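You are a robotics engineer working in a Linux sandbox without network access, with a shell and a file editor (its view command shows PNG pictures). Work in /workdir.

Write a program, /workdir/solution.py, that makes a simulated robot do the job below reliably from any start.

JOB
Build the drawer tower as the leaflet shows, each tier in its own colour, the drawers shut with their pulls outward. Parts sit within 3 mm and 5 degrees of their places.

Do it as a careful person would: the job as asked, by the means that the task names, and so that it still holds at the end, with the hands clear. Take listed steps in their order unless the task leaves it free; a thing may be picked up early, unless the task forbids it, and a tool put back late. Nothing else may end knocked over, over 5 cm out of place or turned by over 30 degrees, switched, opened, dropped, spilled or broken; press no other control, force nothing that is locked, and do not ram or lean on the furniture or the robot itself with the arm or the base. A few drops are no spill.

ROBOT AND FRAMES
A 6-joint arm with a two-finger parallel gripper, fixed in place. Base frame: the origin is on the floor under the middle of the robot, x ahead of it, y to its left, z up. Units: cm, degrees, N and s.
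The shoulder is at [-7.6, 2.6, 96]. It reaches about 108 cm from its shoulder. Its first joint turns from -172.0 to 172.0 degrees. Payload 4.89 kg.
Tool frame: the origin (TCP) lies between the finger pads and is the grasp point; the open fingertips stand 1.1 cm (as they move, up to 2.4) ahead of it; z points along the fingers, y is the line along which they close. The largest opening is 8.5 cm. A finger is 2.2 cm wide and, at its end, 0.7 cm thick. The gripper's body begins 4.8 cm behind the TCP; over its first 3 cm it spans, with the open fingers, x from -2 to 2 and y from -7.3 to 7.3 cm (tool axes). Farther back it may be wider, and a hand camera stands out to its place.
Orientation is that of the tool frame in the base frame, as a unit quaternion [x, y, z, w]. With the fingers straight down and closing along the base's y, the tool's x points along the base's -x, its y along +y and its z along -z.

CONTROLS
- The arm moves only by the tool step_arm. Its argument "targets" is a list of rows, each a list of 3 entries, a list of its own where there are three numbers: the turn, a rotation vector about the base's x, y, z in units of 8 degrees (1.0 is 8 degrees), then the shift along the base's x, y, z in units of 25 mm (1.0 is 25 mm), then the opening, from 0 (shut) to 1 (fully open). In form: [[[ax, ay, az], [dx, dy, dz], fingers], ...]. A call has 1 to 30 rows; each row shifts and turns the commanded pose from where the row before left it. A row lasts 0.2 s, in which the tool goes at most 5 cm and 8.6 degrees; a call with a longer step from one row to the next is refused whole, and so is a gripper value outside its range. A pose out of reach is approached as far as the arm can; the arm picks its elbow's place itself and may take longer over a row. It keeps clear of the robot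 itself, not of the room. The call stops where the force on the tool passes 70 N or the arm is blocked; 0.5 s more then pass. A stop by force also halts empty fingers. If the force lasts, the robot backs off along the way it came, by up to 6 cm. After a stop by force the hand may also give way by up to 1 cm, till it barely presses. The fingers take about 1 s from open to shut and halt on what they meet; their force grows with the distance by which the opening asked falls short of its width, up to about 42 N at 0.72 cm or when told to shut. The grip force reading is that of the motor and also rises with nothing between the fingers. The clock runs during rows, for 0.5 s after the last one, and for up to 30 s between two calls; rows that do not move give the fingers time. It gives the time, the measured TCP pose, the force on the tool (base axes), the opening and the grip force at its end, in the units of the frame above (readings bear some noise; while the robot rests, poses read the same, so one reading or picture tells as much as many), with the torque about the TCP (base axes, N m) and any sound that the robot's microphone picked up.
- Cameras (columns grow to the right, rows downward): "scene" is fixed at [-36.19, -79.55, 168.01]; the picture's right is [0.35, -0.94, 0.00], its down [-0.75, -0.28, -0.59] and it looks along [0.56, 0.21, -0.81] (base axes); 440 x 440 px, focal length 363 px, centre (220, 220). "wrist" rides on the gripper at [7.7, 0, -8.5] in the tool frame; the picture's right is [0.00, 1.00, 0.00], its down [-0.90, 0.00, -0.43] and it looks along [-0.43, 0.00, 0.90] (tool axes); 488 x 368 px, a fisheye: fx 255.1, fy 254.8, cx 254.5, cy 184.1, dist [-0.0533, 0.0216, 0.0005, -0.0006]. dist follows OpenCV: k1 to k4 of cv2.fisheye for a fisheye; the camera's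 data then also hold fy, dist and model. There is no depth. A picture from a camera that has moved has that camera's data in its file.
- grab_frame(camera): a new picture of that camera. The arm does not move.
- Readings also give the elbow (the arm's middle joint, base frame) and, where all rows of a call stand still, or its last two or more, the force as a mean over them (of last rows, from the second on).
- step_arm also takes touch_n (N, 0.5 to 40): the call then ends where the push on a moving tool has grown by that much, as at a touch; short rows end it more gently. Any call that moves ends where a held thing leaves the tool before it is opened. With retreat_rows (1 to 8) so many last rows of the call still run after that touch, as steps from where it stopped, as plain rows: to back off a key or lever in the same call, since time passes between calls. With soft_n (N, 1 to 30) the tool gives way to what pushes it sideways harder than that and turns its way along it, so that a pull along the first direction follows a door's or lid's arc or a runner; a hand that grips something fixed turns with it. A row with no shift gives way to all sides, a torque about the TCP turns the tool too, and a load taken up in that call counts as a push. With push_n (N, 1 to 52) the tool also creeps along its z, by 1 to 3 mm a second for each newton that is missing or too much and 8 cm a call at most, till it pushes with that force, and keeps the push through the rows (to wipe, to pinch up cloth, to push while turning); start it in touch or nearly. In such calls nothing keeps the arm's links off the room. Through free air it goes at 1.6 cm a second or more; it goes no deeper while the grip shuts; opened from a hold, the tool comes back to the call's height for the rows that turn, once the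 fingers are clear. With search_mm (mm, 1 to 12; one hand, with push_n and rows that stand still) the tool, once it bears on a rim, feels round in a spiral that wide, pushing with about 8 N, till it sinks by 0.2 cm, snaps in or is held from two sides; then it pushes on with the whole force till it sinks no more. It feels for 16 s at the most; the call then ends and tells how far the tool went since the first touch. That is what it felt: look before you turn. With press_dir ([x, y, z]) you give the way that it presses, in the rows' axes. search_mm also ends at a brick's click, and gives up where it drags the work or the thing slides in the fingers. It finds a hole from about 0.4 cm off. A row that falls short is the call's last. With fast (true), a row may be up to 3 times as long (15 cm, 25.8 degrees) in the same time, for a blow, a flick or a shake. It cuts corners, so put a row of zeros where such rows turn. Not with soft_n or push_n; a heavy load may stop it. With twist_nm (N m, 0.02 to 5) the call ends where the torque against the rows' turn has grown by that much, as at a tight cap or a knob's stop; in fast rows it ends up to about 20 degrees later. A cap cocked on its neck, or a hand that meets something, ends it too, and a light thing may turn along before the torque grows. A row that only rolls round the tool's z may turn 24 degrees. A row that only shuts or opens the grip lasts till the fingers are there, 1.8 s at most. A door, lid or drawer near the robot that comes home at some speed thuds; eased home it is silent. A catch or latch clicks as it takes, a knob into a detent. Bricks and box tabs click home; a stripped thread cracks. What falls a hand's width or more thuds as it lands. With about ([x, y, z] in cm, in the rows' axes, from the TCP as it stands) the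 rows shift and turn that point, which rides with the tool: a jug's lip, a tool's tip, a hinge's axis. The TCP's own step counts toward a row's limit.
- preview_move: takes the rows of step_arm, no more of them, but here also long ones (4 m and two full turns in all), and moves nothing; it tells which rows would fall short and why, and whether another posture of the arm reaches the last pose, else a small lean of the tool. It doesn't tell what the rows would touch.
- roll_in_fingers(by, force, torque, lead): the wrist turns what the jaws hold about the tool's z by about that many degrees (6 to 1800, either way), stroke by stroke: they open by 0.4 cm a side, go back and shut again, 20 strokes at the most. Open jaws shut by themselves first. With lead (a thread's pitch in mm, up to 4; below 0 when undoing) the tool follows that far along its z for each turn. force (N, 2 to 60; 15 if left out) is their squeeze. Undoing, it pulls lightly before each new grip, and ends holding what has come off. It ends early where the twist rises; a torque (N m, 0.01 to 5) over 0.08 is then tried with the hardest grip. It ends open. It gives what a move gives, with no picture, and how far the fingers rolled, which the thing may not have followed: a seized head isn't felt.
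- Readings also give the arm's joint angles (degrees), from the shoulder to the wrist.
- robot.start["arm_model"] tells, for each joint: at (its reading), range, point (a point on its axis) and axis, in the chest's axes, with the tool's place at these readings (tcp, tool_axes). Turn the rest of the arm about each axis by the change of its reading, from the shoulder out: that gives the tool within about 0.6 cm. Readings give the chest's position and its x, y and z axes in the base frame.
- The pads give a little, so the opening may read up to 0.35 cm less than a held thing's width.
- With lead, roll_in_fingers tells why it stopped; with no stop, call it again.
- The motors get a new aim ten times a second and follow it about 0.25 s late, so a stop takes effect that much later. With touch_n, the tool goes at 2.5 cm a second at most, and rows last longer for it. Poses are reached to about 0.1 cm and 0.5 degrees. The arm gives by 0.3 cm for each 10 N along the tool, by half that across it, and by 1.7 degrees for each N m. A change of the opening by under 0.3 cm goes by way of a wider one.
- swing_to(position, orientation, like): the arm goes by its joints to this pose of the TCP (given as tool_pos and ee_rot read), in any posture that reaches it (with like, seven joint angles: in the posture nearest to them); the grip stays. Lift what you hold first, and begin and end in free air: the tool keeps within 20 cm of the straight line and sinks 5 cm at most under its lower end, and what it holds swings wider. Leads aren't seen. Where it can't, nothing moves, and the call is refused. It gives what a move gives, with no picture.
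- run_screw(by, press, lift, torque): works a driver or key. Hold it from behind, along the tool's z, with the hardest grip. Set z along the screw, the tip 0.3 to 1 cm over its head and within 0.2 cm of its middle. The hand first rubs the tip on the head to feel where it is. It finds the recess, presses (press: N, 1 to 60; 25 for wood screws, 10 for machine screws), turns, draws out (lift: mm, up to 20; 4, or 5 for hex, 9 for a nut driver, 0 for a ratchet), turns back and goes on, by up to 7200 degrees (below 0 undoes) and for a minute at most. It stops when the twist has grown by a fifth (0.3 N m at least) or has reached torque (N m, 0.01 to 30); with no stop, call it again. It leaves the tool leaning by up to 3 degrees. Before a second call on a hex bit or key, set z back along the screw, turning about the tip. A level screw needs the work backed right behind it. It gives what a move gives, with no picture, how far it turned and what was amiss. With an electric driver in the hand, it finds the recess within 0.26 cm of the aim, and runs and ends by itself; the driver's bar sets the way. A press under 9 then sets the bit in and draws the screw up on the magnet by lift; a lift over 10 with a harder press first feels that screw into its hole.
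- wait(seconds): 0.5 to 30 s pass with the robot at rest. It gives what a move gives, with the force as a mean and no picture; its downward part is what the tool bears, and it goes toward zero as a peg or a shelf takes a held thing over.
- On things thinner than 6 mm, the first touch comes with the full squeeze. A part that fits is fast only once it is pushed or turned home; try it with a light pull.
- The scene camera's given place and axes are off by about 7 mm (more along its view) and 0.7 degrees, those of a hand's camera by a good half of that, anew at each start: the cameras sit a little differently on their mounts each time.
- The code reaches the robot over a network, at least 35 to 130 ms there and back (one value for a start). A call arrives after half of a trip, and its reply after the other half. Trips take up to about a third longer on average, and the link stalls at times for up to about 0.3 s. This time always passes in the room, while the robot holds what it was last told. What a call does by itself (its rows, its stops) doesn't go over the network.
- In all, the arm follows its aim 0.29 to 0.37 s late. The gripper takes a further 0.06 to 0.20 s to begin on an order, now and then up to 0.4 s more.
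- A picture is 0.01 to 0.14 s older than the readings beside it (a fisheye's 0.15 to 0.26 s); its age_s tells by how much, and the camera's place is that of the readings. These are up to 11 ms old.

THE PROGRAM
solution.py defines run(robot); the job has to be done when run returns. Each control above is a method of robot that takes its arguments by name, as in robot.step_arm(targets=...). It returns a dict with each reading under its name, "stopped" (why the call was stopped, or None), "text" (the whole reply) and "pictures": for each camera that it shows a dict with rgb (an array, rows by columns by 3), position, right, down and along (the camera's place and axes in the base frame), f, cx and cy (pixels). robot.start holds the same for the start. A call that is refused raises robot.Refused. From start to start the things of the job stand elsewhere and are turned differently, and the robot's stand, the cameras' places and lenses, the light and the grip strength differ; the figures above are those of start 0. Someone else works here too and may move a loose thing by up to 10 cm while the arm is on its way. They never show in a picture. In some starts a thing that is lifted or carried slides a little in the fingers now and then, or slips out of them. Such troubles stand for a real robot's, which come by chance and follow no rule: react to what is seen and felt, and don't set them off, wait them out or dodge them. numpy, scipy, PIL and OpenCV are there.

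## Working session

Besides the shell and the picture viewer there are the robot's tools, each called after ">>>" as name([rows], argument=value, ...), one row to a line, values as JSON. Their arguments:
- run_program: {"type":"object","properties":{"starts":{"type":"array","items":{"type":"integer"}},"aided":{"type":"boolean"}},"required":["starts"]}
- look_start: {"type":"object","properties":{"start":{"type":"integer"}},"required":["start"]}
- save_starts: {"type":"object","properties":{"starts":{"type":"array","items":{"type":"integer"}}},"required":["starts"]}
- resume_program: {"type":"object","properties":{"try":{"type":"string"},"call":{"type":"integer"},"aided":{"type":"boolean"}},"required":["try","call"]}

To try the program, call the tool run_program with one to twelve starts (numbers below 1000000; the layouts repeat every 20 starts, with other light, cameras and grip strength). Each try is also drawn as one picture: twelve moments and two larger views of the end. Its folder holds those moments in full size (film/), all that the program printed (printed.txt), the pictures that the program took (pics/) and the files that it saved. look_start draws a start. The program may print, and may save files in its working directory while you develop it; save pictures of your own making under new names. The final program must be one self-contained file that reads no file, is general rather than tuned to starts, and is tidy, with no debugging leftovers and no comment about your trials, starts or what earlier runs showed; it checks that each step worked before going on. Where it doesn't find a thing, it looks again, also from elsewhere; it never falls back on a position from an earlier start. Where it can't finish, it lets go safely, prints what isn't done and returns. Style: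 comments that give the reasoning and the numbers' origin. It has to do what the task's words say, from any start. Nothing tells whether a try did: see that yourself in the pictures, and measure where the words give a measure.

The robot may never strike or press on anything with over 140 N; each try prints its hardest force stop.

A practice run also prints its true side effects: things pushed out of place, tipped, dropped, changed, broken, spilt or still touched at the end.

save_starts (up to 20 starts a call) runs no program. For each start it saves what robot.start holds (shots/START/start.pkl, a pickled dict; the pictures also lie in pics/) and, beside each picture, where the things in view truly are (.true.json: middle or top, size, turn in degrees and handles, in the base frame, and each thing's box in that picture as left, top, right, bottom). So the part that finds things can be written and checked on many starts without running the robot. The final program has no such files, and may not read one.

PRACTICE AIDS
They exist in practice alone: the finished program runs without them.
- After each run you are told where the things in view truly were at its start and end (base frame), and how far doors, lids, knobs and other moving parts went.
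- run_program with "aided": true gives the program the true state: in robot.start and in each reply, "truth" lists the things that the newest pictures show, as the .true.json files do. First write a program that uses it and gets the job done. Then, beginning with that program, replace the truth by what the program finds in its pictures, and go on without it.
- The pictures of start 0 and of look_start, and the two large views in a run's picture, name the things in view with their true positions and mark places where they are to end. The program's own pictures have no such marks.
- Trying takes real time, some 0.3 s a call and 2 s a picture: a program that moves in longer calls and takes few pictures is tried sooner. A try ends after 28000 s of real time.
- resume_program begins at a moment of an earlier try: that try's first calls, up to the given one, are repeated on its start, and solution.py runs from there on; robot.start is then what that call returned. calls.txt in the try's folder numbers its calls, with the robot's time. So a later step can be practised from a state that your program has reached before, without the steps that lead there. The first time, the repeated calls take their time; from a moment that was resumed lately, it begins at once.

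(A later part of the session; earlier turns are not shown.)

```bash
cd /workdir; cat src/05_log.py src/10_geometry.py src/20_shapes.py src/30_robot_model.py
```

```text
def log(*a):
    print(*a, file=open("log.txt", "a"))


import collections
import copy
import functools
import itertools

import cv2
import numpy as np
from scipy.spatial import cKDTree
from scipy.spatial.transform import Rotation


class Trouble(Exception):
    """A step did not work out; the text says what was seen or felt."""


# ---------------------------------------------------------------------------
# Poses are 4 x 4 matrices, lengths are in cm and angles in degrees.
# ---------------------------------------------------------------------------

def shift(x=0.0, y=0.0, z=0.0):
    T = np.eye(4)
    T[:3, 3] = x, y, z
    return T


def turn(x=0.0, y=0.0, z=0.0):
    """The pose that turns by this rotation vector."""
    T = np.eye(4)
    T[:3, :3] = cv2.Rodrigues(np.radians([x, y, z]))[0]
    return T


def inverse(T):
    return np.linalg.inv(T)


def carry(T, points):
    return np.asarray(points) @ T[:3, :3].T + T[:3, 3]


def carry_balls(T, balls):
    return np.c_[carry(T, balls[:, :3]), balls[:, 3]]


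def twist(six):
    return shift(*six[:3]) @ turn(*six[3:])


def untwist(T):
    return np.r_[T[:3, 3], Rotation.from_matrix(T[:3, :3]).as_rotvec(degrees=True)]


def between(A, B):
    """Shift and turn, both in the base's axes, that lead from pose A to pose B."""
    return np.r_[B[:3, 3] - A[:3, 3], untwist(B @ inverse(A))[3:]]


def nudged(A, step):
    return shift(*(A[:3, 3] + step[:3])) @ turn(*step[3:]) @ shift(*-A[:3, 3]) @ A


def blend(A, B, share):
    return nudged(A, between(A, B) * share)


def yaw_of(T):
    return np.degrees(np.arctan2(T[1, 0], T[0, 0]))


def tilt_of(T):
    return np.degrees(np.arccos(np.clip(T[2, 2], -1, 1)))


def wrap(angle):
    return (angle + 180) % 360 - 180


def length(v):
    return float(np.linalg.norm(v))


def pointing(heading, lean=0.0):
    """Tool pointing down, its camera looking toward `heading`; the fingers lean that way too."""
    return turn(z=heading) @ turn(y=180 - lean)


def ray_blocked(eye, points, boxes):
    """For each point: does one of the boxes (n x 2 x 3: low, high corner) hide it from the eye?"""
    rays = points - eye
    rays[np.abs(rays) < 1e-9] = 1e-9
    near, far = np.zeros((len(points), len(boxes))), np.ones((len(points), len(boxes)))
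    for a in range(3):
        t0, t1 = ((boxes[:, side, a] - eye[a]) / rays[:, a, None] for side in (0, 1))
        near, far = np.maximum(near, np.minimum(t0, t1)), np.minimum(far, np.maximum(t0, t1))
    return (near < far).any(1)


def box_distance(points, boxes):
    """Distance of each point from the nearest box, negative inside it."""
    over = np.abs(points[:, None] - boxes.mean(1)) - (boxes[:, 1] - boxes[:, 0]) / 2
    return (np.linalg.norm(np.maximum(over, 0), axis=2) + np.minimum(over.max(2), 0)).min(1)


def balls_in(boxes, largest):
    """Balls (x, y, z, radius) that line the boxes, for collision checks."""
    out = []
    for low, high in boxes:
        radius = min(largest, (high - low).min() / 2)
        counts = np.ceil((high - low - 2 * radius) / (1.5 * largest) - 1e-6).astype(int) + 1
        index = np.indices(counts).reshape(3, -1).T
        index = index[((index == 0) | (index == counts - 1)).any(1)]
        centres = low + radius + index / np.maximum(counts - 1, 1) * (high - low - 2 * radius)
        out.append(np.c_[centres, np.full(len(centres), radius)])
    return np.vstack(out)


def mirrored(boxes, axis):
    """The boxes (x0, x1, y0, y1, z0, z1) and their mirror images along an axis."""
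    out = []
    for box in boxes:
        image = list(box)
        image[2 * axis:2 * axis + 2] = -box[2 * axis + 1], -box[2 * axis]
        out += [tuple(box), tuple(image)]
    return out


# ---------------------------------------------------------------------------
# The kit. Sizes were measured by fitting these models to close pictures from
# many sides. Each part's x runs across the tower, y to its back and z up.
# ---------------------------------------------------------------------------

class Shape:
    """A solid made of boxes, less `cut`, plus `extra`, with points along its edges.

    With `taper`, its foot is narrower than its top by that share.
    """

    SPACING = 0.3

    def __init__(self, solid, cut=(), extra=(), taper=0.0):
        spans = np.array([*solid, *cut, *extra], float).reshape(-1, 3, 2)
        self.grid = [np.unique(spans[:, a].round(3)) for a in range(3)]
        cells = np.stack(np.meshgrid(*[(g[1:] + g[:-1]) / 2 for g in self.grid], indexing="ij"), -1)
        self.filled = np.zeros(cells.shape[:3], bool)
        for i, span in enumerate(spans):
            inside = ((cells > span[:, 0]) & (cells < span[:, 1])).all(-1)
            self.filled[inside] = not len(solid) <= i < len(solid) + len(cut)
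        self.boxes = self._merge_cells()
        self.low, self.high = self.boxes[:, 0].min(0), self.boxes[:, 1].max(0)
        self.outline = np.array([[self.low, self.high]])
        self.middle, self.radius = (self.low + self.high) / 2, length(self.high - self.low) / 2
        self.corners = np.array(list(itertools.product(*zip(self.low, self.high))))
        self.balls = balls_in(self.outline, 0.7)
        self._trace_edges()
        self.probes = self.points + 0.012 * self.outward    # just outside the boxes, to tell which points are hidden
        self.points[:, :2] *= 1 - taper * (1 - self.points[:, 2:] / self.high[2])
        self._spot_faces()

    def _merge_cells(self):
        left, boxes = self.filled.copy(), []
        while left.any():
            low = np.argwhere(left)[0]
            high = low + 1
            for a in range(3):
                step = np.eye(3, dtype=int)[a]
                while high[a] < left.shape[a] and self.filled[tuple(map(slice, low, high + step))].all():
                    high = high + step
            left[tuple(map(slice, low, high))] = False
            boxes.append([[self.grid[a][end[a]] for a in range(3)] for end in (low, high)])
        return np.array(boxes)

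    def _trace_edges(self):
        """A grid line is an outer edge where one of its four cells is filled, an inner one with three."""
        rows, padded = [], np.pad(self.filled, 1)
        for a in range(3):
            b, c = (a + 1) % 3, (a + 2) % 3
            cells = padded.transpose(a, b, c)[1:-1]
            for j, k in itertools.product(range(len(self.grid[b])), range(len(self.grid[c]))):
                first = 0
                for four, run in itertools.groupby(map(tuple, cells[:, j:j + 2, k:k + 2].reshape(-1, 4))):
                    last = first + len(list(run))
                    begin, end = self.grid[a][first] + 0.1, self.grid[a][last] - 0.1   # corners are blurred
                    first = last
                    if sum(four) not in (1, 3) or end - begin < 0.07:
                        continue
                    outer = sum(four) == 1
                    odd = four.index(outer)
                    point, outward = np.zeros(3), np.zeros(3)
                    point[[b, c]] = self.grid[b][j], self.grid[c][k]
                    outward[[b, c]] = (np.array([odd // 2, odd % 2]) * 2 - 1) * (-1 if outer else 1)
                    count = max(1, int((end - begin) / self.SPACING))
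                    for i in range(count):
                        point[a] = begin + (i + 0.5) / count * (end - begin)
                        rows.append([*point, *np.eye(3)[a], *outward, outer, a * 10000 + j * 100 + k])
        rows = np.array(rows)
        self.points, self.along, self.outward = rows[:, :3], rows[:, 3:6], rows[:, 6:9]
        self.outer = rows[:, 9] > 0
        _, self.line, counts = np.unique(rows[:, 10], return_inverse=True, return_counts=True)
        self.rarity = counts[self.line] ** -0.7     # short edges tell parts apart; long ones are everywhere

    def _spot_faces(self):
        """Points just off the surface, to read the part's colour at."""
        spots = []
        for low, high in self.boxes:
            counts = np.maximum(1, ((high - low) / 1.2).astype(int))
            for a, side in itertools.product(range(3), (0, 1)):
                axes = [low[i] + (np.arange(counts[i]) + 0.5) / counts[i] * (high - low)[i] for i in range(3)]
                axes[a] = [high[a] + 0.02 if side else low[a] - 0.02]
                spots += itertools.product(*axes)
        spots = np.array(spots)
        self.spots = spots[box_distance(spots, self.boxes) > 0.01]


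TABLE = 75.0        # height of the table's top
TRAY = 0.5          # the floor of the kit's trays lies this much higher
PLATE = 0.8         # thickness of base, decks and top
FEET = 0.2          # under the base
WALL = 4.6          # clear height of a tier
TIER = PLATE + WALL
ROUNDED = 0.03      # edges are rounded, so they appear this much lower
FACE = PLATE - ROUNDED
SIDE_X = 6.55       # middle of the side panels' slots
GROOVE_X = 2.0      # middle of the wide drawer's grooves


def slots(*middles):
    return mirrored(mirrored([(6.25, 6.85, y - 0.65, y + 0.65, -1, 1) for y in middles], 0), 1)


def drawer(half, extra=()):
    """Origin under the middle of the box; the pull points to -y."""
    return Shape([(-half, half, -4.65, 4.65, 0, 4.2 - ROUNDED), (-1.27, 1.27, -5.97, -4.65, 2.28, 2.67)],
                 [(0.24 - half, half - 0.24, -4.42, 4.42, 0.28, 5)], extra)


FLOOR = (-7.15, 7.15, -5, 5, 0, FACE)
BACK = (-6.02, 6.02, 4.63, 5, FACE, 5.3 - ROUNDED)
RIBS = mirrored(mirrored([(x - 0.1, x + 0.1, 4.0, 4.42, 0.28, 3.35)
                          for x in (GROOVE_X - 0.32, GROOVE_X + 0.32)], 0), 1)
SHAPES = {
    "base": Shape([FLOOR, BACK], slots(1.4)),
    "deck": Shape([FLOOR, BACK, (-0.05, 0.05, -4.3, 4.63, FACE, 1.1)], slots(1.4, 3.6)),
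    "top": Shape([FLOOR, (-5.82, 5.82, -4.61, 4.61, FACE, 2.4 - ROUNDED)],
                 slots(3.6) + [(-5.5, 0.69, -4.3, 4.3, FACE, 3), (1.03, 5.5, -4.3, -0.46, FACE, 3),
                               (1.03, 5.5, -0.12, 4.3, FACE, 3)]),
    # A side's origin lies under its body, between the lower tabs. The tabs are chamfered, so they look slimmer.
    "side": Shape([(-0.435, 0.435, -4.95, 4.95, 0, WALL - ROUNDED)]
                  + mirrored([(-0.18, 0.18, 3.02, 4.06, WALL - ROUNDED, WALL + 0.68), (-0.2, 0.2, 0.85, 1.95, -0.7, 0)], 1)),
    "divider": Shape([(-0.14, 0.14, -4.3, 4.3, 0, 3.68)]),
    "wide drawer": drawer(5.94, RIBS),
    "small drawer": drawer(2.86),
    # The cup's upright corners are well rounded, so they are cut back.
    "cup": Shape([(-2.12, 2.12, -2.12, 2.12, 0, 6.2 - ROUNDED)],
                 [(-1.89, 1.89, -1.89, 1.89, 0.25, 7)] + mirrored(mirrored([(2, 3, 2, 3, -1, 7)], 0), 1), taper=0.08),
    # An A3 sheet, with 1.5 cm to spare all round for the scene camera's error.
    "leaflet": Shape([(-22.5, 22.5, -1.5, 3, 0, 31.2)]),
}

# What the kit holds, in the order in which it is looked for: large and hard to mistake first.
# A deck's few edges would also fit the top, but not the other way round.
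KIT = [("base", "pink", 1), ("top", "blue", 1), ("deck", "blue", 1), ("deck", "white", 1),
       ("wide drawer", "pink", 1), ("small drawer", "blue", 2), ("small drawer", "white", 2),
       ("cup", "pink", 1), ("side", "blue", 2), ("side", "white", 2), ("side", "pink", 2),
       ("divider", "yellow", 2)]

RACKED = {"side": 3.6, "divider": 3.0}      # these cannot stand by themselves and come in racks, so far apart

# Turns about z that leave a part looking and fitting the same.
ALIKE = {"side": (0, 180), "divider": (0, 180), "cup": (0, 90, 180, 270)}


class Part:
    def __init__(self, kind, colour, pose):
        self.kind, self.colour, self.shape, self.pose = kind, colour, SHAPES[kind], pose
        self.facing = 0.0       # how much speaks for this end being the front
        self.place = None       # in the tower's frame, once it is built in

    def __str__(self):
        return f"{self.colour} {self.kind}"

    @property
    def middle(self):
        return carry(self.pose, self.shape.middle)

    def at(self, pose):
        return Part(self.kind, self.colour, pose)


# ---------------------------------------------------------------------------
# The robot's own shape and joints.
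# ---------------------------------------------------------------------------

WIDEST = 8.5


def tip_ahead(gap):
    """How far the fingertips stand ahead of the TCP: they swing on 5.68 cm links (1.1 open, 2.4 shut)."""
    return np.sqrt(5.68 ** 2 - (gap / 2 - 0.55) ** 2) - 3.21


def finger_boxes(gap):
    """Pads, fingers and their links in the tool frame."""
    half, tip = gap / 2, tip_ahead(gap)
    boxes = [(-1.1, 1.1, half, half + 0.75, tip - 3.75, tip),
             (-0.8, 0.8, half + 0.7, half + 1.25, tip - 3.75, tip - 1.5)]
    swing = np.radians(46 * (1 - gap / WIDEST) - 7)
    crank = 3.06 + 3.17 * np.cos(swing), -8.35 + 3.17 * np.sin(swing)
    inner, outer = (half + 0.77, tip - 4.45), (half + 2.57, tip - 5.1)
    for begin, end, width in (((1.32, -7.75), inner, 1.95), (inner, outer, 1.35), (outer, crank, 1.1)):
        boxes += [(-width, width, y - 0.55, y + 0.55, z - 0.55, z + 0.55) for y, z in np.linspace(begin, end, 6)]
    return as_corners(mirrored(boxes, 1))


def as_corners(boxes):
    return np.array(boxes, float).reshape(-1, 3, 2).transpose(0, 2, 1)


PALM = as_corners([(-2, 2, -4.2, 4.2, -9, -4.8), (-3.2, 3.2, -4.2, 4.2, -10, -7.8), (-3.9, 3.9, -4.2, 4.2, -19, -10)])
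CAMERA_CASE = as_corners([(3.9, 10.8, -2.6, 2.6, -14, -7.0)])


@functools.cache
def hand_balls(gap):
    """The fingers' balls come first."""
    return np.vstack([balls_in(finger_boxes(gap), 0.55), balls_in(np.vstack([PALM, CAMERA_CASE]), 1.2)])


class Kinematics:
    """The arm with its elbow up and its wrist ahead, the posture that reaches farthest."""

    def __init__(self, start):
        model = start["arm_model"]
        point, axis = np.array(model["point"]), np.array(model["axis"])
        self.hub = point[0] + start["chest position"]

        def across(a, b):
            return length(np.cross(point[b] - point[a], axis[a]))
        self.upper, self.fore, self.wrist = across(1, 3), across(3, 4), across(6, 5)
        self.offset = (point[5] - point[0]) @ axis[1]
        self.hand = (model["tcp"] - point[5]) @ axis[6]
        # Keep off the joints' ends, the stretched elbow and the wrist's straight positions.
        self.limits = np.delete(np.array(model["range"]), 2, 0) + [4, -4]
        self.limits[2, 0], self.limits[4] = 10, (25, 155)
        self.limits[0, 0] = -108    # preview_move shows the arm meeting the robot's body from -109 on

    def polar(self, point):
        d = np.asarray(point)[:2] - self.hub[:2]
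        return length(d), np.degrees(np.arctan2(d[1], d[0]))

    def spot(self, radius, bearing, height):
        return np.r_[self.hub[:2] + radius * turn(z=bearing)[:2, 0], height]

    def joints(self, T):
        """The six joint angles for a tool pose, or None out of reach."""
        z = T[:3, 2]
        centre = T[:3, 3] - self.hand * z - self.hub
        radius = length(centre[:2])
        if radius < 28:     # the hand would come near the robot's own column
            return None
        q1 = np.arctan2(centre[1], centre[0]) - np.arcsin(self.offset / radius)
        ahead, side = np.array([np.cos(q1), np.sin(q1), 0]), np.array([-np.sin(q1), np.cos(q1), 0])
        link = np.cross(z, side)
        link /= max(length(link), 1e-9)
        end = centre - self.wrist * link
        r, h = end @ ahead, end[2]
        bend = (r * r + h * h - self.upper ** 2 - self.fore ** 2) / (2 * self.upper * self.fore)
        if abs(bend) > 1:
            return None
        q3 = np.arccos(bend)
        q2 = np.arctan2(r, h) - np.arctan2(self.fore * np.sin(q3), self.upper + self.fore * bend)
        q4 = q2 + q3 - np.arctan2(-link[2], link @ ahead)
        q5 = np.arccos(np.clip(z @ side, -1, 1))
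        q6 = np.arctan2(link @ T[:3, 1], -link @ T[:3, 0])
        q = np.degrees([q1, q2, q3, q4, q5, q6])
        return q if (q >= self.limits[:, 0]).all() and (q <= self.limits[:, 1]).all() else None

    def frames(self, q):
        """Elbow, forearm's end, wrist's middle and tool, as poses."""
        elbow = shift(*self.hub) @ turn(z=q[0]) @ turn(y=q[1]) @ shift(z=self.upper) @ turn(y=q[2])
        end = elbow @ shift(z=self.fore) @ turn(y=-q[3])
        centre = end @ shift(self.wrist, self.offset) @ turn(x=90 - q[4]) @ turn(y=180)
        return elbow, end, centre, centre @ turn(z=q[5]) @ shift(z=self.hand)

    def tool(self, q):
        return self.frames(q)[3]

    def link_balls(self, q):
        elbow, end, centre, _ = self.frames(q)
        path = [elbow[:3, 3], end[:3, 3], carry(end, [0, self.offset, 0]), centre[:3, 3]]
        points = np.vstack([np.linspace(a, b, n) for a, b, n in zip(path, path[1:], (10, 4, 3))])
        return np.c_[points, np.full(len(points), 6.0)]     # the joints' housings are 12 cm thick at most
```

```bash
cd /workdir; cat src/40_vision.py
```

```text
# ---------------------------------------------------------------------------
# Measuring: the models' edges are fitted to the edges in the hand camera's pictures.
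# ---------------------------------------------------------------------------

class View:
    """One picture. `mount` is shared by all views of a camera: its error on its mount."""

    PALM_ROWS = 45      # the palm takes up so many of the hand camera's lowest rows

    def __init__(self, picture, mount, tool=None, gap=WIDEST):
        self.lens, self.tool, self.mount = picture, tool, mount
        self.given = shift(*picture["position"])
        self.given[:3, :3] = Rotation.from_matrix(
            np.column_stack([picture["right"], picture["down"], picture["along"]])).as_matrix()
        rgb = picture["rgb"].astype(np.float32)
        self.image = cv2.GaussianBlur(rgb * (0.8 / np.percentile(rgb.max(2), 90)), (0, 0), 0.6)
        self.hand = np.vstack([finger_boxes(gap), PALM - [0, 0, 0.8]]) + [[[-0.12], [0.12]]]    # the palm's rim is cut back
        self.nudge = np.eye(4)      # this picture's own small error of pose

    @property
    def camera(self):
        return self.given @ self.mount @ self.nudge

    def imagined_from(self, tool):
        """The same camera with the tool elsewhere, to tell what it would see."""
        view = copy.copy(self)
        view.tool, view.given = tool, tool @ inverse(self.tool) @ self.given
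        return view

    def pixels(self, local):
        """Pinhole or fisheye projection of points in the camera's frame."""
        lens = self.lens
        if "dist" not in lens:
            return local[:, :2] / local[:, 2:].clip(1e-6) * lens["f"] + [lens["cx"], lens["cy"]]
        off = np.hypot(local[:, 0], local[:, 1]) + 1e-9
        angle = np.arctan2(off, local[:, 2])
        scale = angle * np.polyval([*lens["dist"][::-1], 1], angle ** 2) / off
        return local[:, :2] * scale[:, None] * [lens["f"], lens["fy"]] + [lens["cx"], lens["cy"]]

    def uncovered(self):
        """1 for the pixels that the hand leaves free."""
        free = np.ones(self.image.shape[:2], np.float32)
        if self.tool is not None:
            for low, high in self.hand:
                corners = carry(inverse(self.given) @ self.tool, list(itertools.product(*zip(low, high))))
                if corners[:, 2].min() > 1:
                    cv2.fillConvexPoly(free, cv2.convexHull(self.pixels(corners).astype(np.int32)), 0)
            free[-self.PALM_ROWS:] = 0      # too near for its corners to give its outline
        return cv2.erode(free, np.ones((15, 15)))

    def project(self, points):
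        """Pixels of base-frame points, and which lie in the picture, clear of its black rim."""
        local = carry(inverse(self.camera), points)
        uv = self.pixels(local)
        inside = ((uv > 5) & (uv < np.array(self.image.shape[1::-1]) - 6)).all(1)
        return uv, inside & (local[:, 2] > 0.6 * np.linalg.norm(local, axis=1))

    def visible(self, points, parts):
        """Which points are in the picture and hidden by neither the hand nor one of the parts."""
        seen, eye = self.project(points)[1], self.camera[:3, 3]
        solids = [] if self.tool is None else [(self.tool, self.hand)]
        if seen.any():
            middle = points[seen].mean(0)
            spread, ray = np.linalg.norm(points[seen] - middle, axis=1).max(), middle - eye
            for part in parts:
                share = np.clip((part.middle - eye) @ ray / (ray @ ray), 0, 1)
                if length(eye + share * ray - part.middle) < spread + part.shape.radius:
                    solids.append((part.pose, part.shape.boxes))
        for pose, boxes in solids:
            back = inverse(pose)
            seen[seen] = ~ray_blocked(carry(back, eye), carry(back, points[seen]), boxes)
        return seen

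    def colours(self, uv):
        uv = uv.astype(np.float32)
        return cv2.remap(self.image, uv[..., 0], uv[..., 1], cv2.INTER_CUBIC, borderMode=cv2.BORDER_REPLICATE)


class Edges:
    """The edge points of some parts that one view should show."""

    CLEAR = 0.07    # a change of colour per pixel from which on an edge counts in full

    def __init__(self, view, parts, others):
        self.view, self.parts, self.picked = view, parts, []
        for part in parts:
            shape = part.shape
            # Farther than 20 cm, every second point will do.
            every = 1 if length(part.middle - view.camera[:3, 3]) < 20 else 2
            index = np.arange(0, len(shape.points), every)
            points = carry(part.pose, shape.probes[index])
            keep = view.visible(points, [*parts, *others])
            if part.kind == "divider":      # the holder hides its lower half
                keep &= points[:, 2] > TABLE + 2.6
            self.picked.append(index[keep])
        self.count = sum(map(len, self.picked))
        if self.count:
            self.place()
            self._weigh()

    def gather(self, value):
        return np.concatenate([value(part)[index] for part, index in zip(self.parts, self.picked)])

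    def place(self):
        """Where the points fall now, and how many pixels they move across their edge per cm."""
        self.points = self.gather(lambda p: carry(p.pose, p.shape.points))
        along = self.gather(lambda p: p.shape.along @ p.pose[:3, :3].T)
        camera = self.view.camera
        local = carry(inverse(camera), self.points)
        self.uv = self.view.pixels(local)
        slope = np.stack([self.view.pixels(local + 1e-3 * camera[a, :3]) - self.uv for a in range(3)], 2) * 1e3
        tangent = np.einsum("nij,nj->ni", slope, along)
        self.stretch = np.linalg.norm(tangent, axis=1) + 1e-9
        self.tangent = tangent / self.stretch[:, None]
        self.normal = self.tangent[:, ::-1] * [-1, 1]
        self.gain = np.einsum("ni,nij->nj", self.normal, slope)

    def _weigh(self):
        """Inner edges are faint, edges seen end-on say little, and close pairs blur into one."""
        self.weight = np.where(self.gather(lambda p: p.shape.outer), 1, 0.3)
        self.weight *= np.minimum(1, self.stretch / np.linalg.norm(self.gain, axis=1).clip(1e-6) * 1.3)
        line = self.gather(lambda p: p.shape.line + 1e5 * self.parts.index(p))
        a, b = cKDTree(self.uv).query_pairs(4.5, output_type="ndarray").T
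        close = ((line[a] != line[b]) & (np.abs((self.tangent[a] * self.tangent[b]).sum(1)) > 0.85)
                 & (np.abs(((self.uv[a] - self.uv[b]) * self.normal[a]).sum(1)) < 2.4))
        self.crowded = np.isin(np.arange(self.count), np.r_[a[close], b[close]])
        self.best = self.weight * np.where(self.crowded, 0.15, 1) / 0.4 ** 2     # a good point is within 0.4 px

    def jacobian(self, frame):
        """Pixels across the edge per cm and degree of a twist in `frame`."""
        R = frame[:3, :3]
        return np.c_[self.gain @ R, np.radians(np.cross(self.points - frame[:3, 3], self.gain) @ R)]

    def profiles(self, reach):
        """The change of colour across each edge point, every half pixel up to `reach` pixels away."""
        steps = np.arange(-2 * reach - 1, 2 * reach + 2) / 2
        lines = self.uv[:, None] + self.normal[:, None] * steps[:, None]
        colour = sum(self.view.colours(lines + side * self.tangent[:, None]) for side in (-1.2, 0, 1.2)) / 3
        return np.linalg.norm(colour[:, 2:] - colour[:, :-2], axis=2)

    def match(self, reach):
        """For each point: the way to the likeliest edge in the picture, and how clear that is (0 to 1)."""
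        change = self.profiles(reach + 1)
        steps = np.arange(1, change.shape[1] - 1) / 2 - reach - 1
        inner = change[:, 1:-1]
        score = ((inner >= change[:, :-2]) & (inner > change[:, 2:])) * np.sqrt(inner) * np.exp(-(steps / reach) ** 2 * 1.4)
        best, rows = score.argmax(1), np.arange(self.count)
        before, peak, after = (change[rows, best + i] for i in range(3))
        way = steps[best] + 0.25 * (before - after) / np.minimum(before - 2 * peak + after, -1e-9)
        return way, np.minimum(1, peak / self.CLEAR) * (score.max(1) > 0)

    def residuals(self, reach):
        """Ways to the edges with their least-squares weights."""
        way, clear = self.match(reach)
        robust = np.clip(1 - (way / (0.8 * reach)) ** 2, 0, 1) ** 2
        return way, self.best * clear ** 2 * robust


def edges_of(parts, views, others):
    return [edges for edges in (Edges(view, parts, others) for view in views) if edges.count >= 8]


def move(parts, frame, six):
    """Move the parts as one by a twist in `frame`; returns the frame moved along."""
    moved = frame @ twist(six)
    for part in parts:
        part.pose = moved @ inverse(frame) @ part.pose
    return moved


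def scan(parts, views, others, frame, spans):
    """Try all twists on a grid within `spans` and take the one that puts most points on edges.

    Thin walls have edges a few pixels apart, between which a plain fit would get caught.
    """
    found = edges_of(parts, views, others)
    if not found:
        return frame
    slopes = np.vstack([edges.jacobian(frame) for edges in found])
    reach = int(min(45, np.percentile(np.abs(slopes) @ spans, 80))) + 2
    change = np.vstack([edges.profiles(reach) for edges in found])
    weight = np.concatenate([edges.weight * np.where(edges.crowded, 0.5, 1) * edges.gather(lambda p: p.shape.rarity)
                             for edges in found])
    gain = change / (change + Edges.CLEAR) * weight[:, None]
    every = len(gain) // 500 + 1
    gain, slopes = np.pad(gain[::every], ((0, 0), (1, 1))), slopes[::every]
    # One step of the grid moves the points by about 1.2 px, or more if the grid would be too large.
    steps = spans * np.sqrt((slopes ** 2).mean(0)) / 1.2
    while np.prod(2 * np.ceil(steps) + 1) > 20000:
        steps *= 0.9
    grid = np.stack(np.meshgrid(*[np.linspace(-s, s, 2 * int(np.ceil(n)) + 1) for s, n in zip(spans, steps)]), -1)
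    grid = grid.reshape(-1, 6).astype(np.float32)
    scores = np.zeros(len(grid))
    for row, slope in zip(gain, slopes.astype(np.float32)):
        scores += row[np.clip((2 * (grid @ slope + reach) + 1.5).astype(int), 0, len(row) - 1)]
    scores *= 1 - 0.03 * (np.abs(grid) / np.maximum(spans, 1e-6)).max(1)    # in doubt, stay near
    return move(parts, frame, grid[scores.argmax()].astype(float))


def fit(parts, views, others, frame, sigmas, spans=None, reaches=(4, 3, 2, 2)):
    """Move the parts as one onto their edges. `sigmas` tell how far each twist in `frame` may be off."""
    prior, stiffness = frame, 1 / np.array(sigmas, float) ** 2
    if spans is not None:
        frame = scan(parts, views, others, frame, np.array(spans, float))
    found = edges_of(parts, views, others)
    for reach in reaches:
        # Points share their errors in runs along an edge, so they count a fifth each.
        normal, right = np.diag(stiffness), -stiffness * untwist(inverse(prior) @ frame)
        for edges in found:
            edges.place()
            slopes, (way, weight) = edges.jacobian(frame), edges.residuals(reach)
            normal += 0.2 * slopes.T @ (slopes * weight[:, None])
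            right += 0.2 * slopes.T @ (weight * way)
        frame = move(parts, frame, np.linalg.solve(normal, right))
    return np.sqrt(np.diag(np.linalg.inv(normal)))


def tally(parts, views, others):
    """How much of the parts' edges the pictures show within a pixel of its place, and how much they should."""
    hit = total = 0
    for edges in edges_of(parts, views, others):
        way, clear = edges.match(2)
        near = np.abs(way) < np.where(edges.crowded, 1.5, 1.0)
        weight = edges.weight * edges.gather(lambda p: p.shape.rarity)
        hit += (weight * near * np.clip(2.5 * clear - 0.35, 0, 1)).sum()
        total += weight.sum()
    return hit, total


def support(parts, views, others):
    hit, total = tally(parts, views, others)
    return hit / (total + 0.5)


def steady_fit(parts, views, others):
    """Copies of standing parts, fitted as one but held near their known place."""
    trials = [part.at(part.pose) for part in parts]
    fit(trials, views, others, parts[0].pose, (0.1, 0.1, 1e-3, 1e-3, 1e-3, 0.4), reaches=(3, 2, 2))
    return trials


def nudge_of(parts, views, others):
    """The motion by which standing parts have been pushed out of their known place.

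    A view that shows little of them can be fitted in many ways, so only a clearly better place counts.
    """
    frame, same, moved = parts[0].pose, steady_fit(parts, views, others), [part.at(part.pose) for part in parts]
    fit(moved, views, others, frame, (0.5, 0.5, 1e-3, 1e-3, 1e-3, 3), (0.8, 0.8, 0, 0, 0, 3))
    scores = support(same, views, others), support(moved, views, others)
    change = untwist(inverse(same[0].pose) @ moved[0].pose)
    clear = (np.abs(change) > (0.12, 0.12, 0.2, 1.2, 1.2, 1.2)).any() and scores[1] > scores[0] + 0.08
    log("  nudge", views[0].id, np.round(scores, 2), "MOVED", change[[0, 1, 5]]) if clear else None
    return moved[0].pose @ inverse(frame) if clear else np.eye(4)


def grip_frame(part, pads):
    """Axes at the pads' middle: y is the line along which they close, z the held part's own."""
    frame = pads.copy()
    frame[:3, 2] = part.pose[:3, 2]
    frame[:3, 0] = np.cross(frame[:3, 1], frame[:3, 2])
    frame[:3, 1] = np.cross(frame[:3, 2], frame[:3, 0])
    frame[:3, :3] /= np.linalg.norm(frame[:3, :3], axis=0)
    return frame


def track_edgewise(part, view, frame):
    """Fit a side or divider in the fingers, from the pose in which it was taken. True if it has moved.

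    The camera sees it edge-on, so only its few short cross edges tell how it lies in its own plane.
    """
    shape, reach = part.shape, 50
    view.before = part.pose  # log
    fit([part], [view], [], frame, (1e-3, 0.08, 1e-3, 0.5, 1e-3, 0.4), (0, 0.17, 0, 0, 0, 0), (3, 2, 2))
    cross = np.abs(shape.along[:, 0]) > 0.5
    corners, first = np.unique(shape.probes[cross] * (0, 1, 1), axis=0, return_index=True)
    seen = ~ray_blocked(carry(inverse(part.pose), view.camera[:3, 3]), corners, shape.boxes)
    points = carry(part.pose, corners[seen])
    uv = view.project(points)[0]
    columns = uv[:, None] + np.arange(-2 * reach - 1, 2 * reach + 2)[:, None] * [0, 0.5]
    colour = np.mean([view.colours(columns + [across, 0]) for across in np.linspace(-1, 1, 7) * 8 * shape.high[0]], 0)
    change = np.linalg.norm(colour[:, 2:] - colour[:, :-2], axis=2)
    sharp = np.maximum(0, change - 0.8 * cv2.blur(change, (13, 1)))     # shadows change the colour slowly
    worth = sharp / (sharp + 0.012) * np.where(shape.outer[cross][first][seen], 1, 0.6)[:, None]
    if part.kind == "divider":      # it has three such edges at most, but nothing else has its colour
        own = colour_masks(colour[:, 1:-1])[part.colour]
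        for end, inward in ((uv[:, 1].argmin(), 1), (uv[:, 1].argmax(), -1)):
            worth[end] += 1.5 * (np.convolve(own[end], inward * np.sign(np.arange(8, -9, -1)) / 8, "same"))
    worth *= columns[:, 1:-1, 1] < len(view.image) - view.PALM_ROWS

    loose = 0.8 + 1.2 * abs(carry(inverse(frame), part.middle)[0])      # held off balance, it pivots more
    farthest = 2.2 if part.kind == "side" else 1.2                      # beyond that it would have left the fingers
    aside, down, pivot = (axis.ravel() for axis in np.meshgrid(
        np.arange(-12, 13) / 40, np.arange(-0.2, farthest, 0.05), np.arange(-18, 19) / 6 * loose))
    local = carry(inverse(frame), points)
    flat = (local[:, 0] + 1j * local[:, 2]) * np.exp(-1j * np.radians(pivot))[:, None] + (aside - 1j * down)[:, None]
    moved = np.dstack([flat.real, np.broadcast_to(local[:, 1], flat.shape), flat.imag])
    ways = view.project(carry(frame, moved.reshape(-1, 3)))[0][:, 1].reshape(flat.shape) - uv[:, 1]
    scores = worth[np.arange(len(uv)), np.round(2 * (ways + reach)).astype(int).clip(0, 4 * reach)].sum(1)
    # The edges are rounded, so a part that has not moved may seem 1.5 mm too high and a little turned.
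    steady = (down < 0.06) & (np.abs(pivot) < 0.7)
    scores += 0.3 * steady - 0.15 * ((aside / 0.07) ** 2 + (pivot / loose) ** 2 + np.abs(down))
    best = scores.argmax()
    log("  edgewise", view.id, part, len(uv), round(scores[best], 1), np.array([aside[best], down[best], pivot[best]]), "" if steady[best] else "MOVED", untwist(inverse(view.before) @ part.pose)[[0, 4, 5]])
    six = np.array([aside[best], 0, -down[best], 0, pivot[best], 0])
    move([part], frame, six * (1, 0, 0, 0, 0, 0) if steady[best] else six)
    return not steady[best]


def track_held(part, view, others, frame, usual):
    """Fit any other part in the fingers, from the pose in which it was last seen and had the `usual` support.

    It can only slide down, pivot if it is held off balance and, if it is a plate that has slid, droop.
    """
    lever = carry(inverse(frame), part.middle)
    swing, droop = 2.5 * lever[0], -5 * np.sign(lever[1]) * (part.kind in ("base", "deck"))
    steady = part.at(part.pose)
    fit([steady], [view], others, frame, (0.04, 0.05, 0.03, 0.4, 0.2, 0.3), reaches=(3, 2, 2))
    trials = [(support([steady], [view], others) + 0.05, steady)]
    slides = (0.2, 0.8, 1.4, 2.0) if trials[0][0] < usual else ()
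    for slide, pivot in itertools.product(slides, (0, 1, 2) if abs(swing) > 2 else (0,)):
        there = frame @ shift(z=-slide) @ turn(droop * (slide > 1), pivot * swing)
        trial = part.at(there @ inverse(frame) @ part.pose)
        loose = 0.6 + abs(droop) * (slide > 1), 1 + abs(swing) / 2
        fit([trial], [view], others, there, (0.04 + abs(swing) / 80, 0.06 + loose[0] / 30, 0.4, *loose, 0.5),
            (abs(swing) / 80, 0, 0.35, loose[0] - 0.6, loose[1], 0))
        trials.append((support([trial], [view], others), trial))
    best = max(trials, key=lambda pair: pair[0])
    log("  held", view.id, part, round(usual, 2), round(trials[0][0] - .05, 2), round(best[0], 2), "" if best is trials[0] else "MOVED", untwist(inverse(frame) @ best[1].pose @ inverse(part.pose) @ frame))
    part.pose = best[1].pose


def colour_masks(rgb):
    """Which of the kit's colours each pixel has; wide enough for any of the cameras' casts."""
    r, g, b = np.moveaxis(np.asarray(rgb, np.float32) + 0.02, -1, 0)
    most, least = np.maximum(np.maximum(r, g), b), np.minimum(np.minimum(r, g), b)
    return {"pink": (r > 1.3 * g) & (b > 1.05 * g) & (r > b),
            "blue": (b > 1.4 * r) & (g > 1.1 * r) & (b > g),
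            "yellow": (g > 1.6 * b) & (r > 0.95 * g) & (r < 1.45 * g),
            "white": (most < 1.35 * least) & (most > 0.2),
            "bright": (most < 1.35 * least) * np.clip((most - 0.45) / 0.15, 0, 1)}


def colour_share(part, views, others):
    """The share of the part's visible surface that has its colour."""
    spots, hits = carry(part.pose, part.shape.spots), [False]
    if part.kind == "divider":
        spots = spots[spots[:, 2] > TABLE + 2.6]
    for view in views:
        seen = spots[view.visible(spots, [part, *others])]
        if len(seen):
            hits += list(colour_masks(view.colours(view.project(seen)[0][None]))[part.colour][0])
    return np.mean(hits)


def resting_frame(part):
    """Level axes at the part's middle, with y along the part's own."""
    along = part.pose[:3, 1 if abs(part.pose[2, 1]) < 0.7 else 2]
    return shift(*part.middle) @ turn(z=np.degrees(np.arctan2(-along[0], along[1])))


def align(view, parts):
    """Search for the camera's error in this one view, so that no edge is taken for its neighbour."""
    trials = [part.at(part.pose) for part in parts]
    fit(trials, [view], [], shift(*np.mean([part.middle for part in parts], 0)),
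        (1, 1, 0.5, 0.2, 0.2, 0.6), (1.3, 1.3, 0.6, 0, 0, 0), (3, 2, 2))
    view.nudge = inverse(view.given @ view.mount) @ parts[0].pose @ inverse(trials[0].pose) @ view.camera


def calibrate(parts, views, reaches, height_sigma):
    """Fit the camera's mounting error together with the resting parts' places, over many views."""
    mount, size = views[0].mount, 6 + 6 * (len(parts) + len(views))
    # The mount is off by some 4 mm and 0.4 degrees, a reading by 0.3 mm and 0.06 degrees.
    stiffness = 1 / np.r_[[0.5] * 3, [0.6] * 3, [5, 5, height_sigma, 1e-3, 1e-3, 20] * len(parts),
                          ([0.03] * 3 + [0.06] * 3) * len(views)] ** 2
    for reach in reaches:
        now = np.r_[untwist(mount), np.zeros(6 * len(parts)), *[untwist(view.nudge) for view in views]]
        normal, right = np.diag(stiffness), -stiffness * now
        for i, part in enumerate(parts):
            for edges in edges_of([part], views, [p for p in parts if p is not part]):
                way, weight = edges.residuals(reach)
                if weight.sum() < 0.2 * edges.best.sum():       # the part was moved before or since this view
                    continue
                of_camera = -edges.jacobian(edges.view.camera)
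                slopes = np.c_[of_camera, edges.jacobian(resting_frame(part)), of_camera]
                index = (6 * np.array([0, 1 + i, 1 + len(parts) + views.index(edges.view)])[:, None] + range(6)).ravel()
                normal[np.ix_(index, index)] += 0.2 * slopes.T @ (slopes * weight[:, None])
                right[index] += 0.2 * slopes.T @ (weight * way)
        step = np.linalg.solve(normal, right).reshape(size // 6, 6)
        mount[:] = mount @ twist(step[0])
        for part, six in zip(parts, step[1:]):
            move([part], resting_frame(part), six)
        for view, six in zip(views, step[1 + len(parts):]):
            view.nudge = view.nudge @ twist(six)
```

```bash
cd /workdir; cat src/50_finding.py
```

```text
# ---------------------------------------------------------------------------
# Finding: pictures are laid flat onto level planes, where templates are slid over them.
# ---------------------------------------------------------------------------

class Chart:
    """Maps of colours and of edges, for any height, averaged over the views."""

    DIRECTIONS = 12

    def __init__(self, views, spots, margin, cell, hiders=()):
        """It covers the spots and `margin` around them. What the `hiders` hide is left out."""
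        self.views, self.cell, self.hiders, self.layers = views, cell, hiders, {}
        spots = np.atleast_2d(spots)[:, :2]
        axes = [np.arange(a - margin, b + margin, cell) for a, b in zip(spots.min(0), spots.max(0))]
        self.xy = np.stack(np.meshgrid(*axes, indexing="ij"), -1)
        self.free = [view.uncovered() for view in views]

    def layer(self, z):
        """Keys are the colours' names, the numbers of the edges' directions, and "seen"."""
        if z not in self.layers:
            size, sums = self.xy.shape[:2], collections.defaultdict(float)
            points = np.c_[self.xy.reshape(-1, 2), np.full(np.prod(size), z)]
            for view, free in zip(self.views, self.free):
                uv, inside = view.project(points)
                for part in self.hiders:
                    back, outline = inverse(part.pose), part.shape.outline + [[-0.4], [0.4]]
                    inside &= ~ray_blocked(carry(back, view.camera[:3, 3]), carry(back, points), outline)
                uv = uv.reshape(*size, 2).astype(np.float32)
                seen = inside.reshape(size) * cv2.remap(free, uv, None, cv2.INTER_NEAREST)
                # A view counts less the farther off and the more aslant it is.
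                rays = points - view.camera[:3, 3]
                weight = (seen * (30 * rays[:, 2] / (rays ** 2).sum(1)).reshape(size) ** 4).astype(np.float32)
                if weight.any():
                    sums["seen"] += weight
                    for key, value in self.features(view.colours(uv)):
                        sums[key] += weight * value
            total = sums.pop("seen", np.zeros(size, np.float32))
            self.layers[z] = collections.defaultdict(lambda: 0 * total, seen=total)
            self.layers[z].update({key: value / (total + 1e-6) for key, value in sums.items()})
        return self.layers[z]

    def features(self, flat):
        for colour, mask in colour_masks(flat).items():
            yield colour, cv2.blur(mask.astype(np.float32), (3, 3))
        gx, gy = (cv2.Sobel(flat, -1, *order, scale=1 / 8) for order in ((0, 1), (1, 0)))
        cosine, sine = (cv2.GaussianBlur(part.sum(2), (0, 0), 0.8) for part in (gx * gx - gy * gy, 2 * gx * gy))
        for i in range(self.DIRECTIONS):
            angle = 2 * np.pi * i / self.DIRECTIONS
            across = np.maximum(0, -float(np.cos(angle)) * cosine - float(np.sin(angle)) * sine)
            strength = across / (across + 0.02 ** 2)
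            # Only edges within some 20 degrees of this direction count.
            yield i, strength * (across / (np.hypot(cosine, sine) + 1e-9)) ** 2

    def places(self, template, yaws, count):
        """The best places (score, pose) for a template of rows (x, y, z, colour or direction, weight)."""
        xy = np.array([row[:2] for row in template])
        margin = int(np.linalg.norm(xy, axis=1).max() / self.cell) + 2
        padded, size, peaks = {}, self.xy.shape[:2], []
        for yaw in yaws:
            score = np.zeros(size, np.float32)
            offsets = np.round(xy @ turn(z=yaw)[:2, :2].T / self.cell).astype(int) + margin
            for (i, j), (_, _, z, feature, weight) in zip(offsets, template):
                if not isinstance(feature, str):
                    feature = round((feature + yaw) * self.DIRECTIONS / 180) % self.DIRECTIONS
                key = round(z), feature, weight
                if key not in padded:
                    padded[key] = np.pad(np.float32(weight) * self.layer(round(z))[feature], margin)
                score += padded[key][i:i + size[0], j:j + size[1]]
            cells = np.argwhere((score == cv2.dilate(score, np.ones((7, 7)))) & (score > 0.6 * score.max()))
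            peaks += [(score[i, j], *self.xy[i, j], yaw) for i, j in cells]
        best = []
        for score, x, y, yaw in sorted(peaks, reverse=True):
            if all(np.hypot(x - b[1], y - b[2]) > 1.6 or abs(wrap(yaw - b[3])) > 25 for b in best):
                best.append((score, x, y, yaw))
                if len(best) == count:
                    break
        return [(score, shift(x, y) @ turn(z=yaw)) for score, x, y, yaw in best]


# The leaflet is an A3 sheet that leans back by 30 degrees. These are its coloured pictures and
# some blank spots, in cm to the right of and up from the middle of its lower edge.
LEAFLET_MARKS = {
    "blue": [(10, 4.5), (14.5, 3), (9, 7), (-4, 6), (-16, 4.7), (-8, 14), (8, 13.5), (16, 13.5), (0, 13.3)],
    "pink": [(14.2, 6.2), (-4, 2.3), (-2.8, 7.7), (-13, 8.5), (-16, 1.8), (-16, 11), (-8, 11), (0, 11), (8, 11),
             (16, 11), (-16, 21), (-8, 20.3), (0, 20.5), (8, 20), (16.5, 19.8)],
    "white": [(3, 5), (-9.5, 5), (18.5, 4), (12, 28.5), (-12, 2), (4, 12), (-4, 13), (12, 12), (-4, 19), (4, 19)]}


def find_leaflet(views, hub):
    """The leaflet, or None unless at least half of its marks are seen."""
    template = [(a, b * 0.5, TABLE + b * 0.866, colour, 1 / 34)
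                for colour, marks in LEAFLET_MARKS.items() for a, b in marks]
    for share, pose in Chart(views, hub, 130, 0.8).places(template, range(-180, 180, 3), 30):
        # The kit has the same colours. But the leaflet stands behind it and faces the robot, to be read.
        away = pose[:2, 3] - hub[:2]
        if share > 0.5 and length(away) > 70 and away @ pose[:2, 1] > 0.75 * length(away):
            return Part("leaflet", "white", shift(z=TABLE) @ pose @ turn(x=-30))
    return None


def resting(kind, attitude):
    """The pose of a part in this attitude, with its middle over the origin, between table and tray."""
    shape = SHAPES[kind]
    middle, lowest = carry(attitude, shape.middle), carry(attitude, shape.corners)[:, 2].min()
    return shift(-middle[0], -middle[1], TABLE + TRAY / 2 - lowest) @ attitude


def template_of(part):
    """The level edges and the coloured spots that the part shows from above."""
    shape, rows = part.shape, []
    eye = carry(inverse(part.pose), part.middle + [0, 0, 200])
    points, along = carry(part.pose, shape.points), shape.along @ part.pose[:3, :3].T
    keep = (shape.outer & (np.abs(along[:, 2]) < 0.1) & (shape.outward @ part.pose[2, :3] > 0)
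            & ~ray_blocked(eye, shape.probes, shape.boxes))
    for point, way in zip(points[keep], along[keep]):
        if all(length(point - row[:3]) > 0.9 for row in rows):
            rows.append((*point, np.degrees(np.arctan2(way[1], way[0]))))
    spots = carry(part.pose, shape.spots[~ray_blocked(eye, shape.spots, shape.boxes)])
    colour = part.colour
    if colour == "white":       # in shade it is as grey as the trays, so only faces in full light count
        spots, colour = spots[box_distance(carry(inverse(part.pose), spots - [0, 0, 0.04]), shape.boxes) < 0], "bright"
    spots = spots[spots[:, 2] > TABLE + 0.45]
    spots = spots[::len(spots) // 24 + 1]
    # The few edges across a long part tell more than the many along it.
    counts = collections.Counter(round(row[3]) % 180 for row in rows)
    weights = np.array([counts[round(row[3]) % 180] ** -0.6 for row in rows])
    return ([(*row, 0.6 * weight / weights.sum()) for row, weight in zip(rows, weights)]
            + [(*spot, colour, 0.4 / len(spots)) for spot in spots])


def clash(a, b, slack):
    """Would the two parts reach into each other's outlines by more than `slack`, or be one and the same?"""
    return length(a.middle - b.middle) < 1.5 or any(
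        (box_distance(carry(inverse(q.pose) @ p.pose, p.shape.balls[:, :3]), q.shape.outline) - p.shape.balls[:, 3]).min() < -slack
        for p, q in ((a, b), (b, a)))


def shown(part, view, others=()):
    """The share of the part that the view should show."""
    return view.visible(carry(part.pose, part.shape.balls[::3, :3]), others).mean()


def nearest_views(part, views, count):
    """The views that show most of the part, and largest."""
    return sorted(views, key=lambda view: shown(part, view) / length(part.middle - view.camera[:3, 3]))[-count:]


def underside(part):
    """Height of the surface on which the part stands."""
    return carry(part.pose, part.shape.corners)[:, 2].min() - {"base": FEET, "side": 0.1}.get(part.kind, 0)


def in_rack(part):
    return part.kind in RACKED and tilt_of(part.pose) < 3 and abs(underside(part) - TABLE - TRAY) < 0.2


def levelled(part, level=None):
    """The part's pose with its underside at this level, or else on the table or a tray, whichever is nearer."""
    height = underside(part) - TABLE
    return shift(z=(TRAY * (height > TRAY / 2) if level is None else level) - height) @ part.pose


BORNE_OUT = 0.62    # parts in their true places score 0.75 to 0.98


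def judge(part, views, others):
    """How well the pictures bear out the part in its place, from 0 to 1."""
    return support([part], views, others) * min(1, colour_share(part, views, others) / 0.7)


def face_about(part, views, others):
    """Only a pull or a low wall tells front from back, so weigh both ways, over all views so far."""
    if part.kind not in ALIKE:
        twin = part.at(part.pose @ turn(z=180))
        # An edge that is seen speaks for a pose about as much as a missing one against it.
        part.facing += np.subtract(tally([part], views, others), tally([twin], views, others)) @ [1, -0.45]
        if part.facing < 0:
            part.pose, part.facing = twin.pose, -part.facing


def likely_places(kind, colour, chart, attitudes=(np.eye(4),)):
    """Poses at which the chart looks like such a part, best first."""
    guesses, turns = [], 360 // len(ALIKE.get(kind, [0]))
    for attitude in attitudes:
        model = Part(kind, colour, resting(kind, attitude))
        yaws = range(0, 360 if tilt_of(attitude) else turns, 5)
        guesses += [(score, pose @ model.pose) for score, pose in chart.places(template_of(model), yaws, 40)]
    return [pose for _, pose in sorted(guesses, key=lambda guess: -guess[0])]


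def settled(guess, views, others, across=0.7):
    """The guess fitted to the views, on the table or on a tray, whichever they bear out better."""
    racked = guess.kind in RACKED and tilt_of(guess.pose) < 20      # the racks stand on a tray
    tries = [guess.at(levelled(guess, level)) for level in ((TRAY,) if racked else (0, TRAY))]
    for part in tries:
        fit([part], views, others, resting_frame(part), (1, 1, 0.02, 1e-3, 1e-3, 6), (across, 0.7, 0, 0, 0, 4), (3, 2, 2))
    return max(tries, key=lambda part: support([part], views, others))


def confirm(kind, colour, count, poses, views, others):
    """Fit the first few guesses that lie clear of the `others`; returns up to `count` true parts."""
    guesses = (Part(kind, colour, pose) for pose in poses)
    guesses = (part for part in guesses if not any(clash(part, other, 0.6) for other in others))
    scored, found = [], []
    for guess in itertools.islice(guesses, 3 + 3 * count):
        near = nearest_views(guess, views, 4)
        across = 1.3 if kind in RACKED else 0.7     # the chart may take a thin part's lower edge for its upper one
        part = settled(guess, near, others, across)
        if judge(part, near, others) > 0.4:     # from nearer by, a second fit may get it right
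            part = max(part, settled(part, near, others, across), key=lambda part: support([part], near, others))
            face_about(part, nearest_views(part, views, 6), others)
            scored.append((judge(part, near, others), part))
    for score, part in sorted(scored, key=lambda pair: -pair[0]):
        if score > BORNE_OUT and len(found) < count and not any(clash(part, other, 0.3) for other in found + others):
            found.append(part)
    return found


def bare_spots(views, around, reach, things, vacated):
    """A measure for points: how far inside the bare table they lie, or inside a `vacated` part's place."""
    chart = Chart(views, around, reach, 0.5, things)
    layer, size = chart.layer(TABLE), chart.xy.shape[:2]

    def distance(part):
        cells = np.dstack([chart.xy, np.full(size, part.middle[2])]).reshape(-1, 3)
        return box_distance(carry(inverse(part.pose), cells), part.shape.outline).reshape(size)

    shaded = np.min([distance(part) for part in things], 0) < 4       # shadows have edges too
    plain = np.max([layer[i] for i in range(chart.DIRECTIONS)], 0) < 0.5
    bare = np.where(shaded, layer["bright"] > 0.7, (layer["bright"] > 0.85) & plain)
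    for part in vacated:
        on_table = underside(part) < TABLE + TRAY / 2       # on a tray, its rim may be hidden right behind the part
        bare |= distance(part) < (np.where(layer["seen"] > 0, 1.5, 3) if on_table else 0.5)
    bare = np.pad(cv2.morphologyEx(bare.astype(np.uint8), cv2.MORPH_CLOSE, np.ones((2, 2)))[1:-1, 1:-1], 1)
    inside = cv2.distanceTransform(bare, cv2.DIST_L2, 5) * chart.cell

    def depth(points):
        index = np.round((points[..., :2] - chart.xy[0, 0]) / chart.cell).astype(int).clip(0, np.array(size) - 1)
        return inside[index[..., 0], index[..., 1]]
    return depth
```

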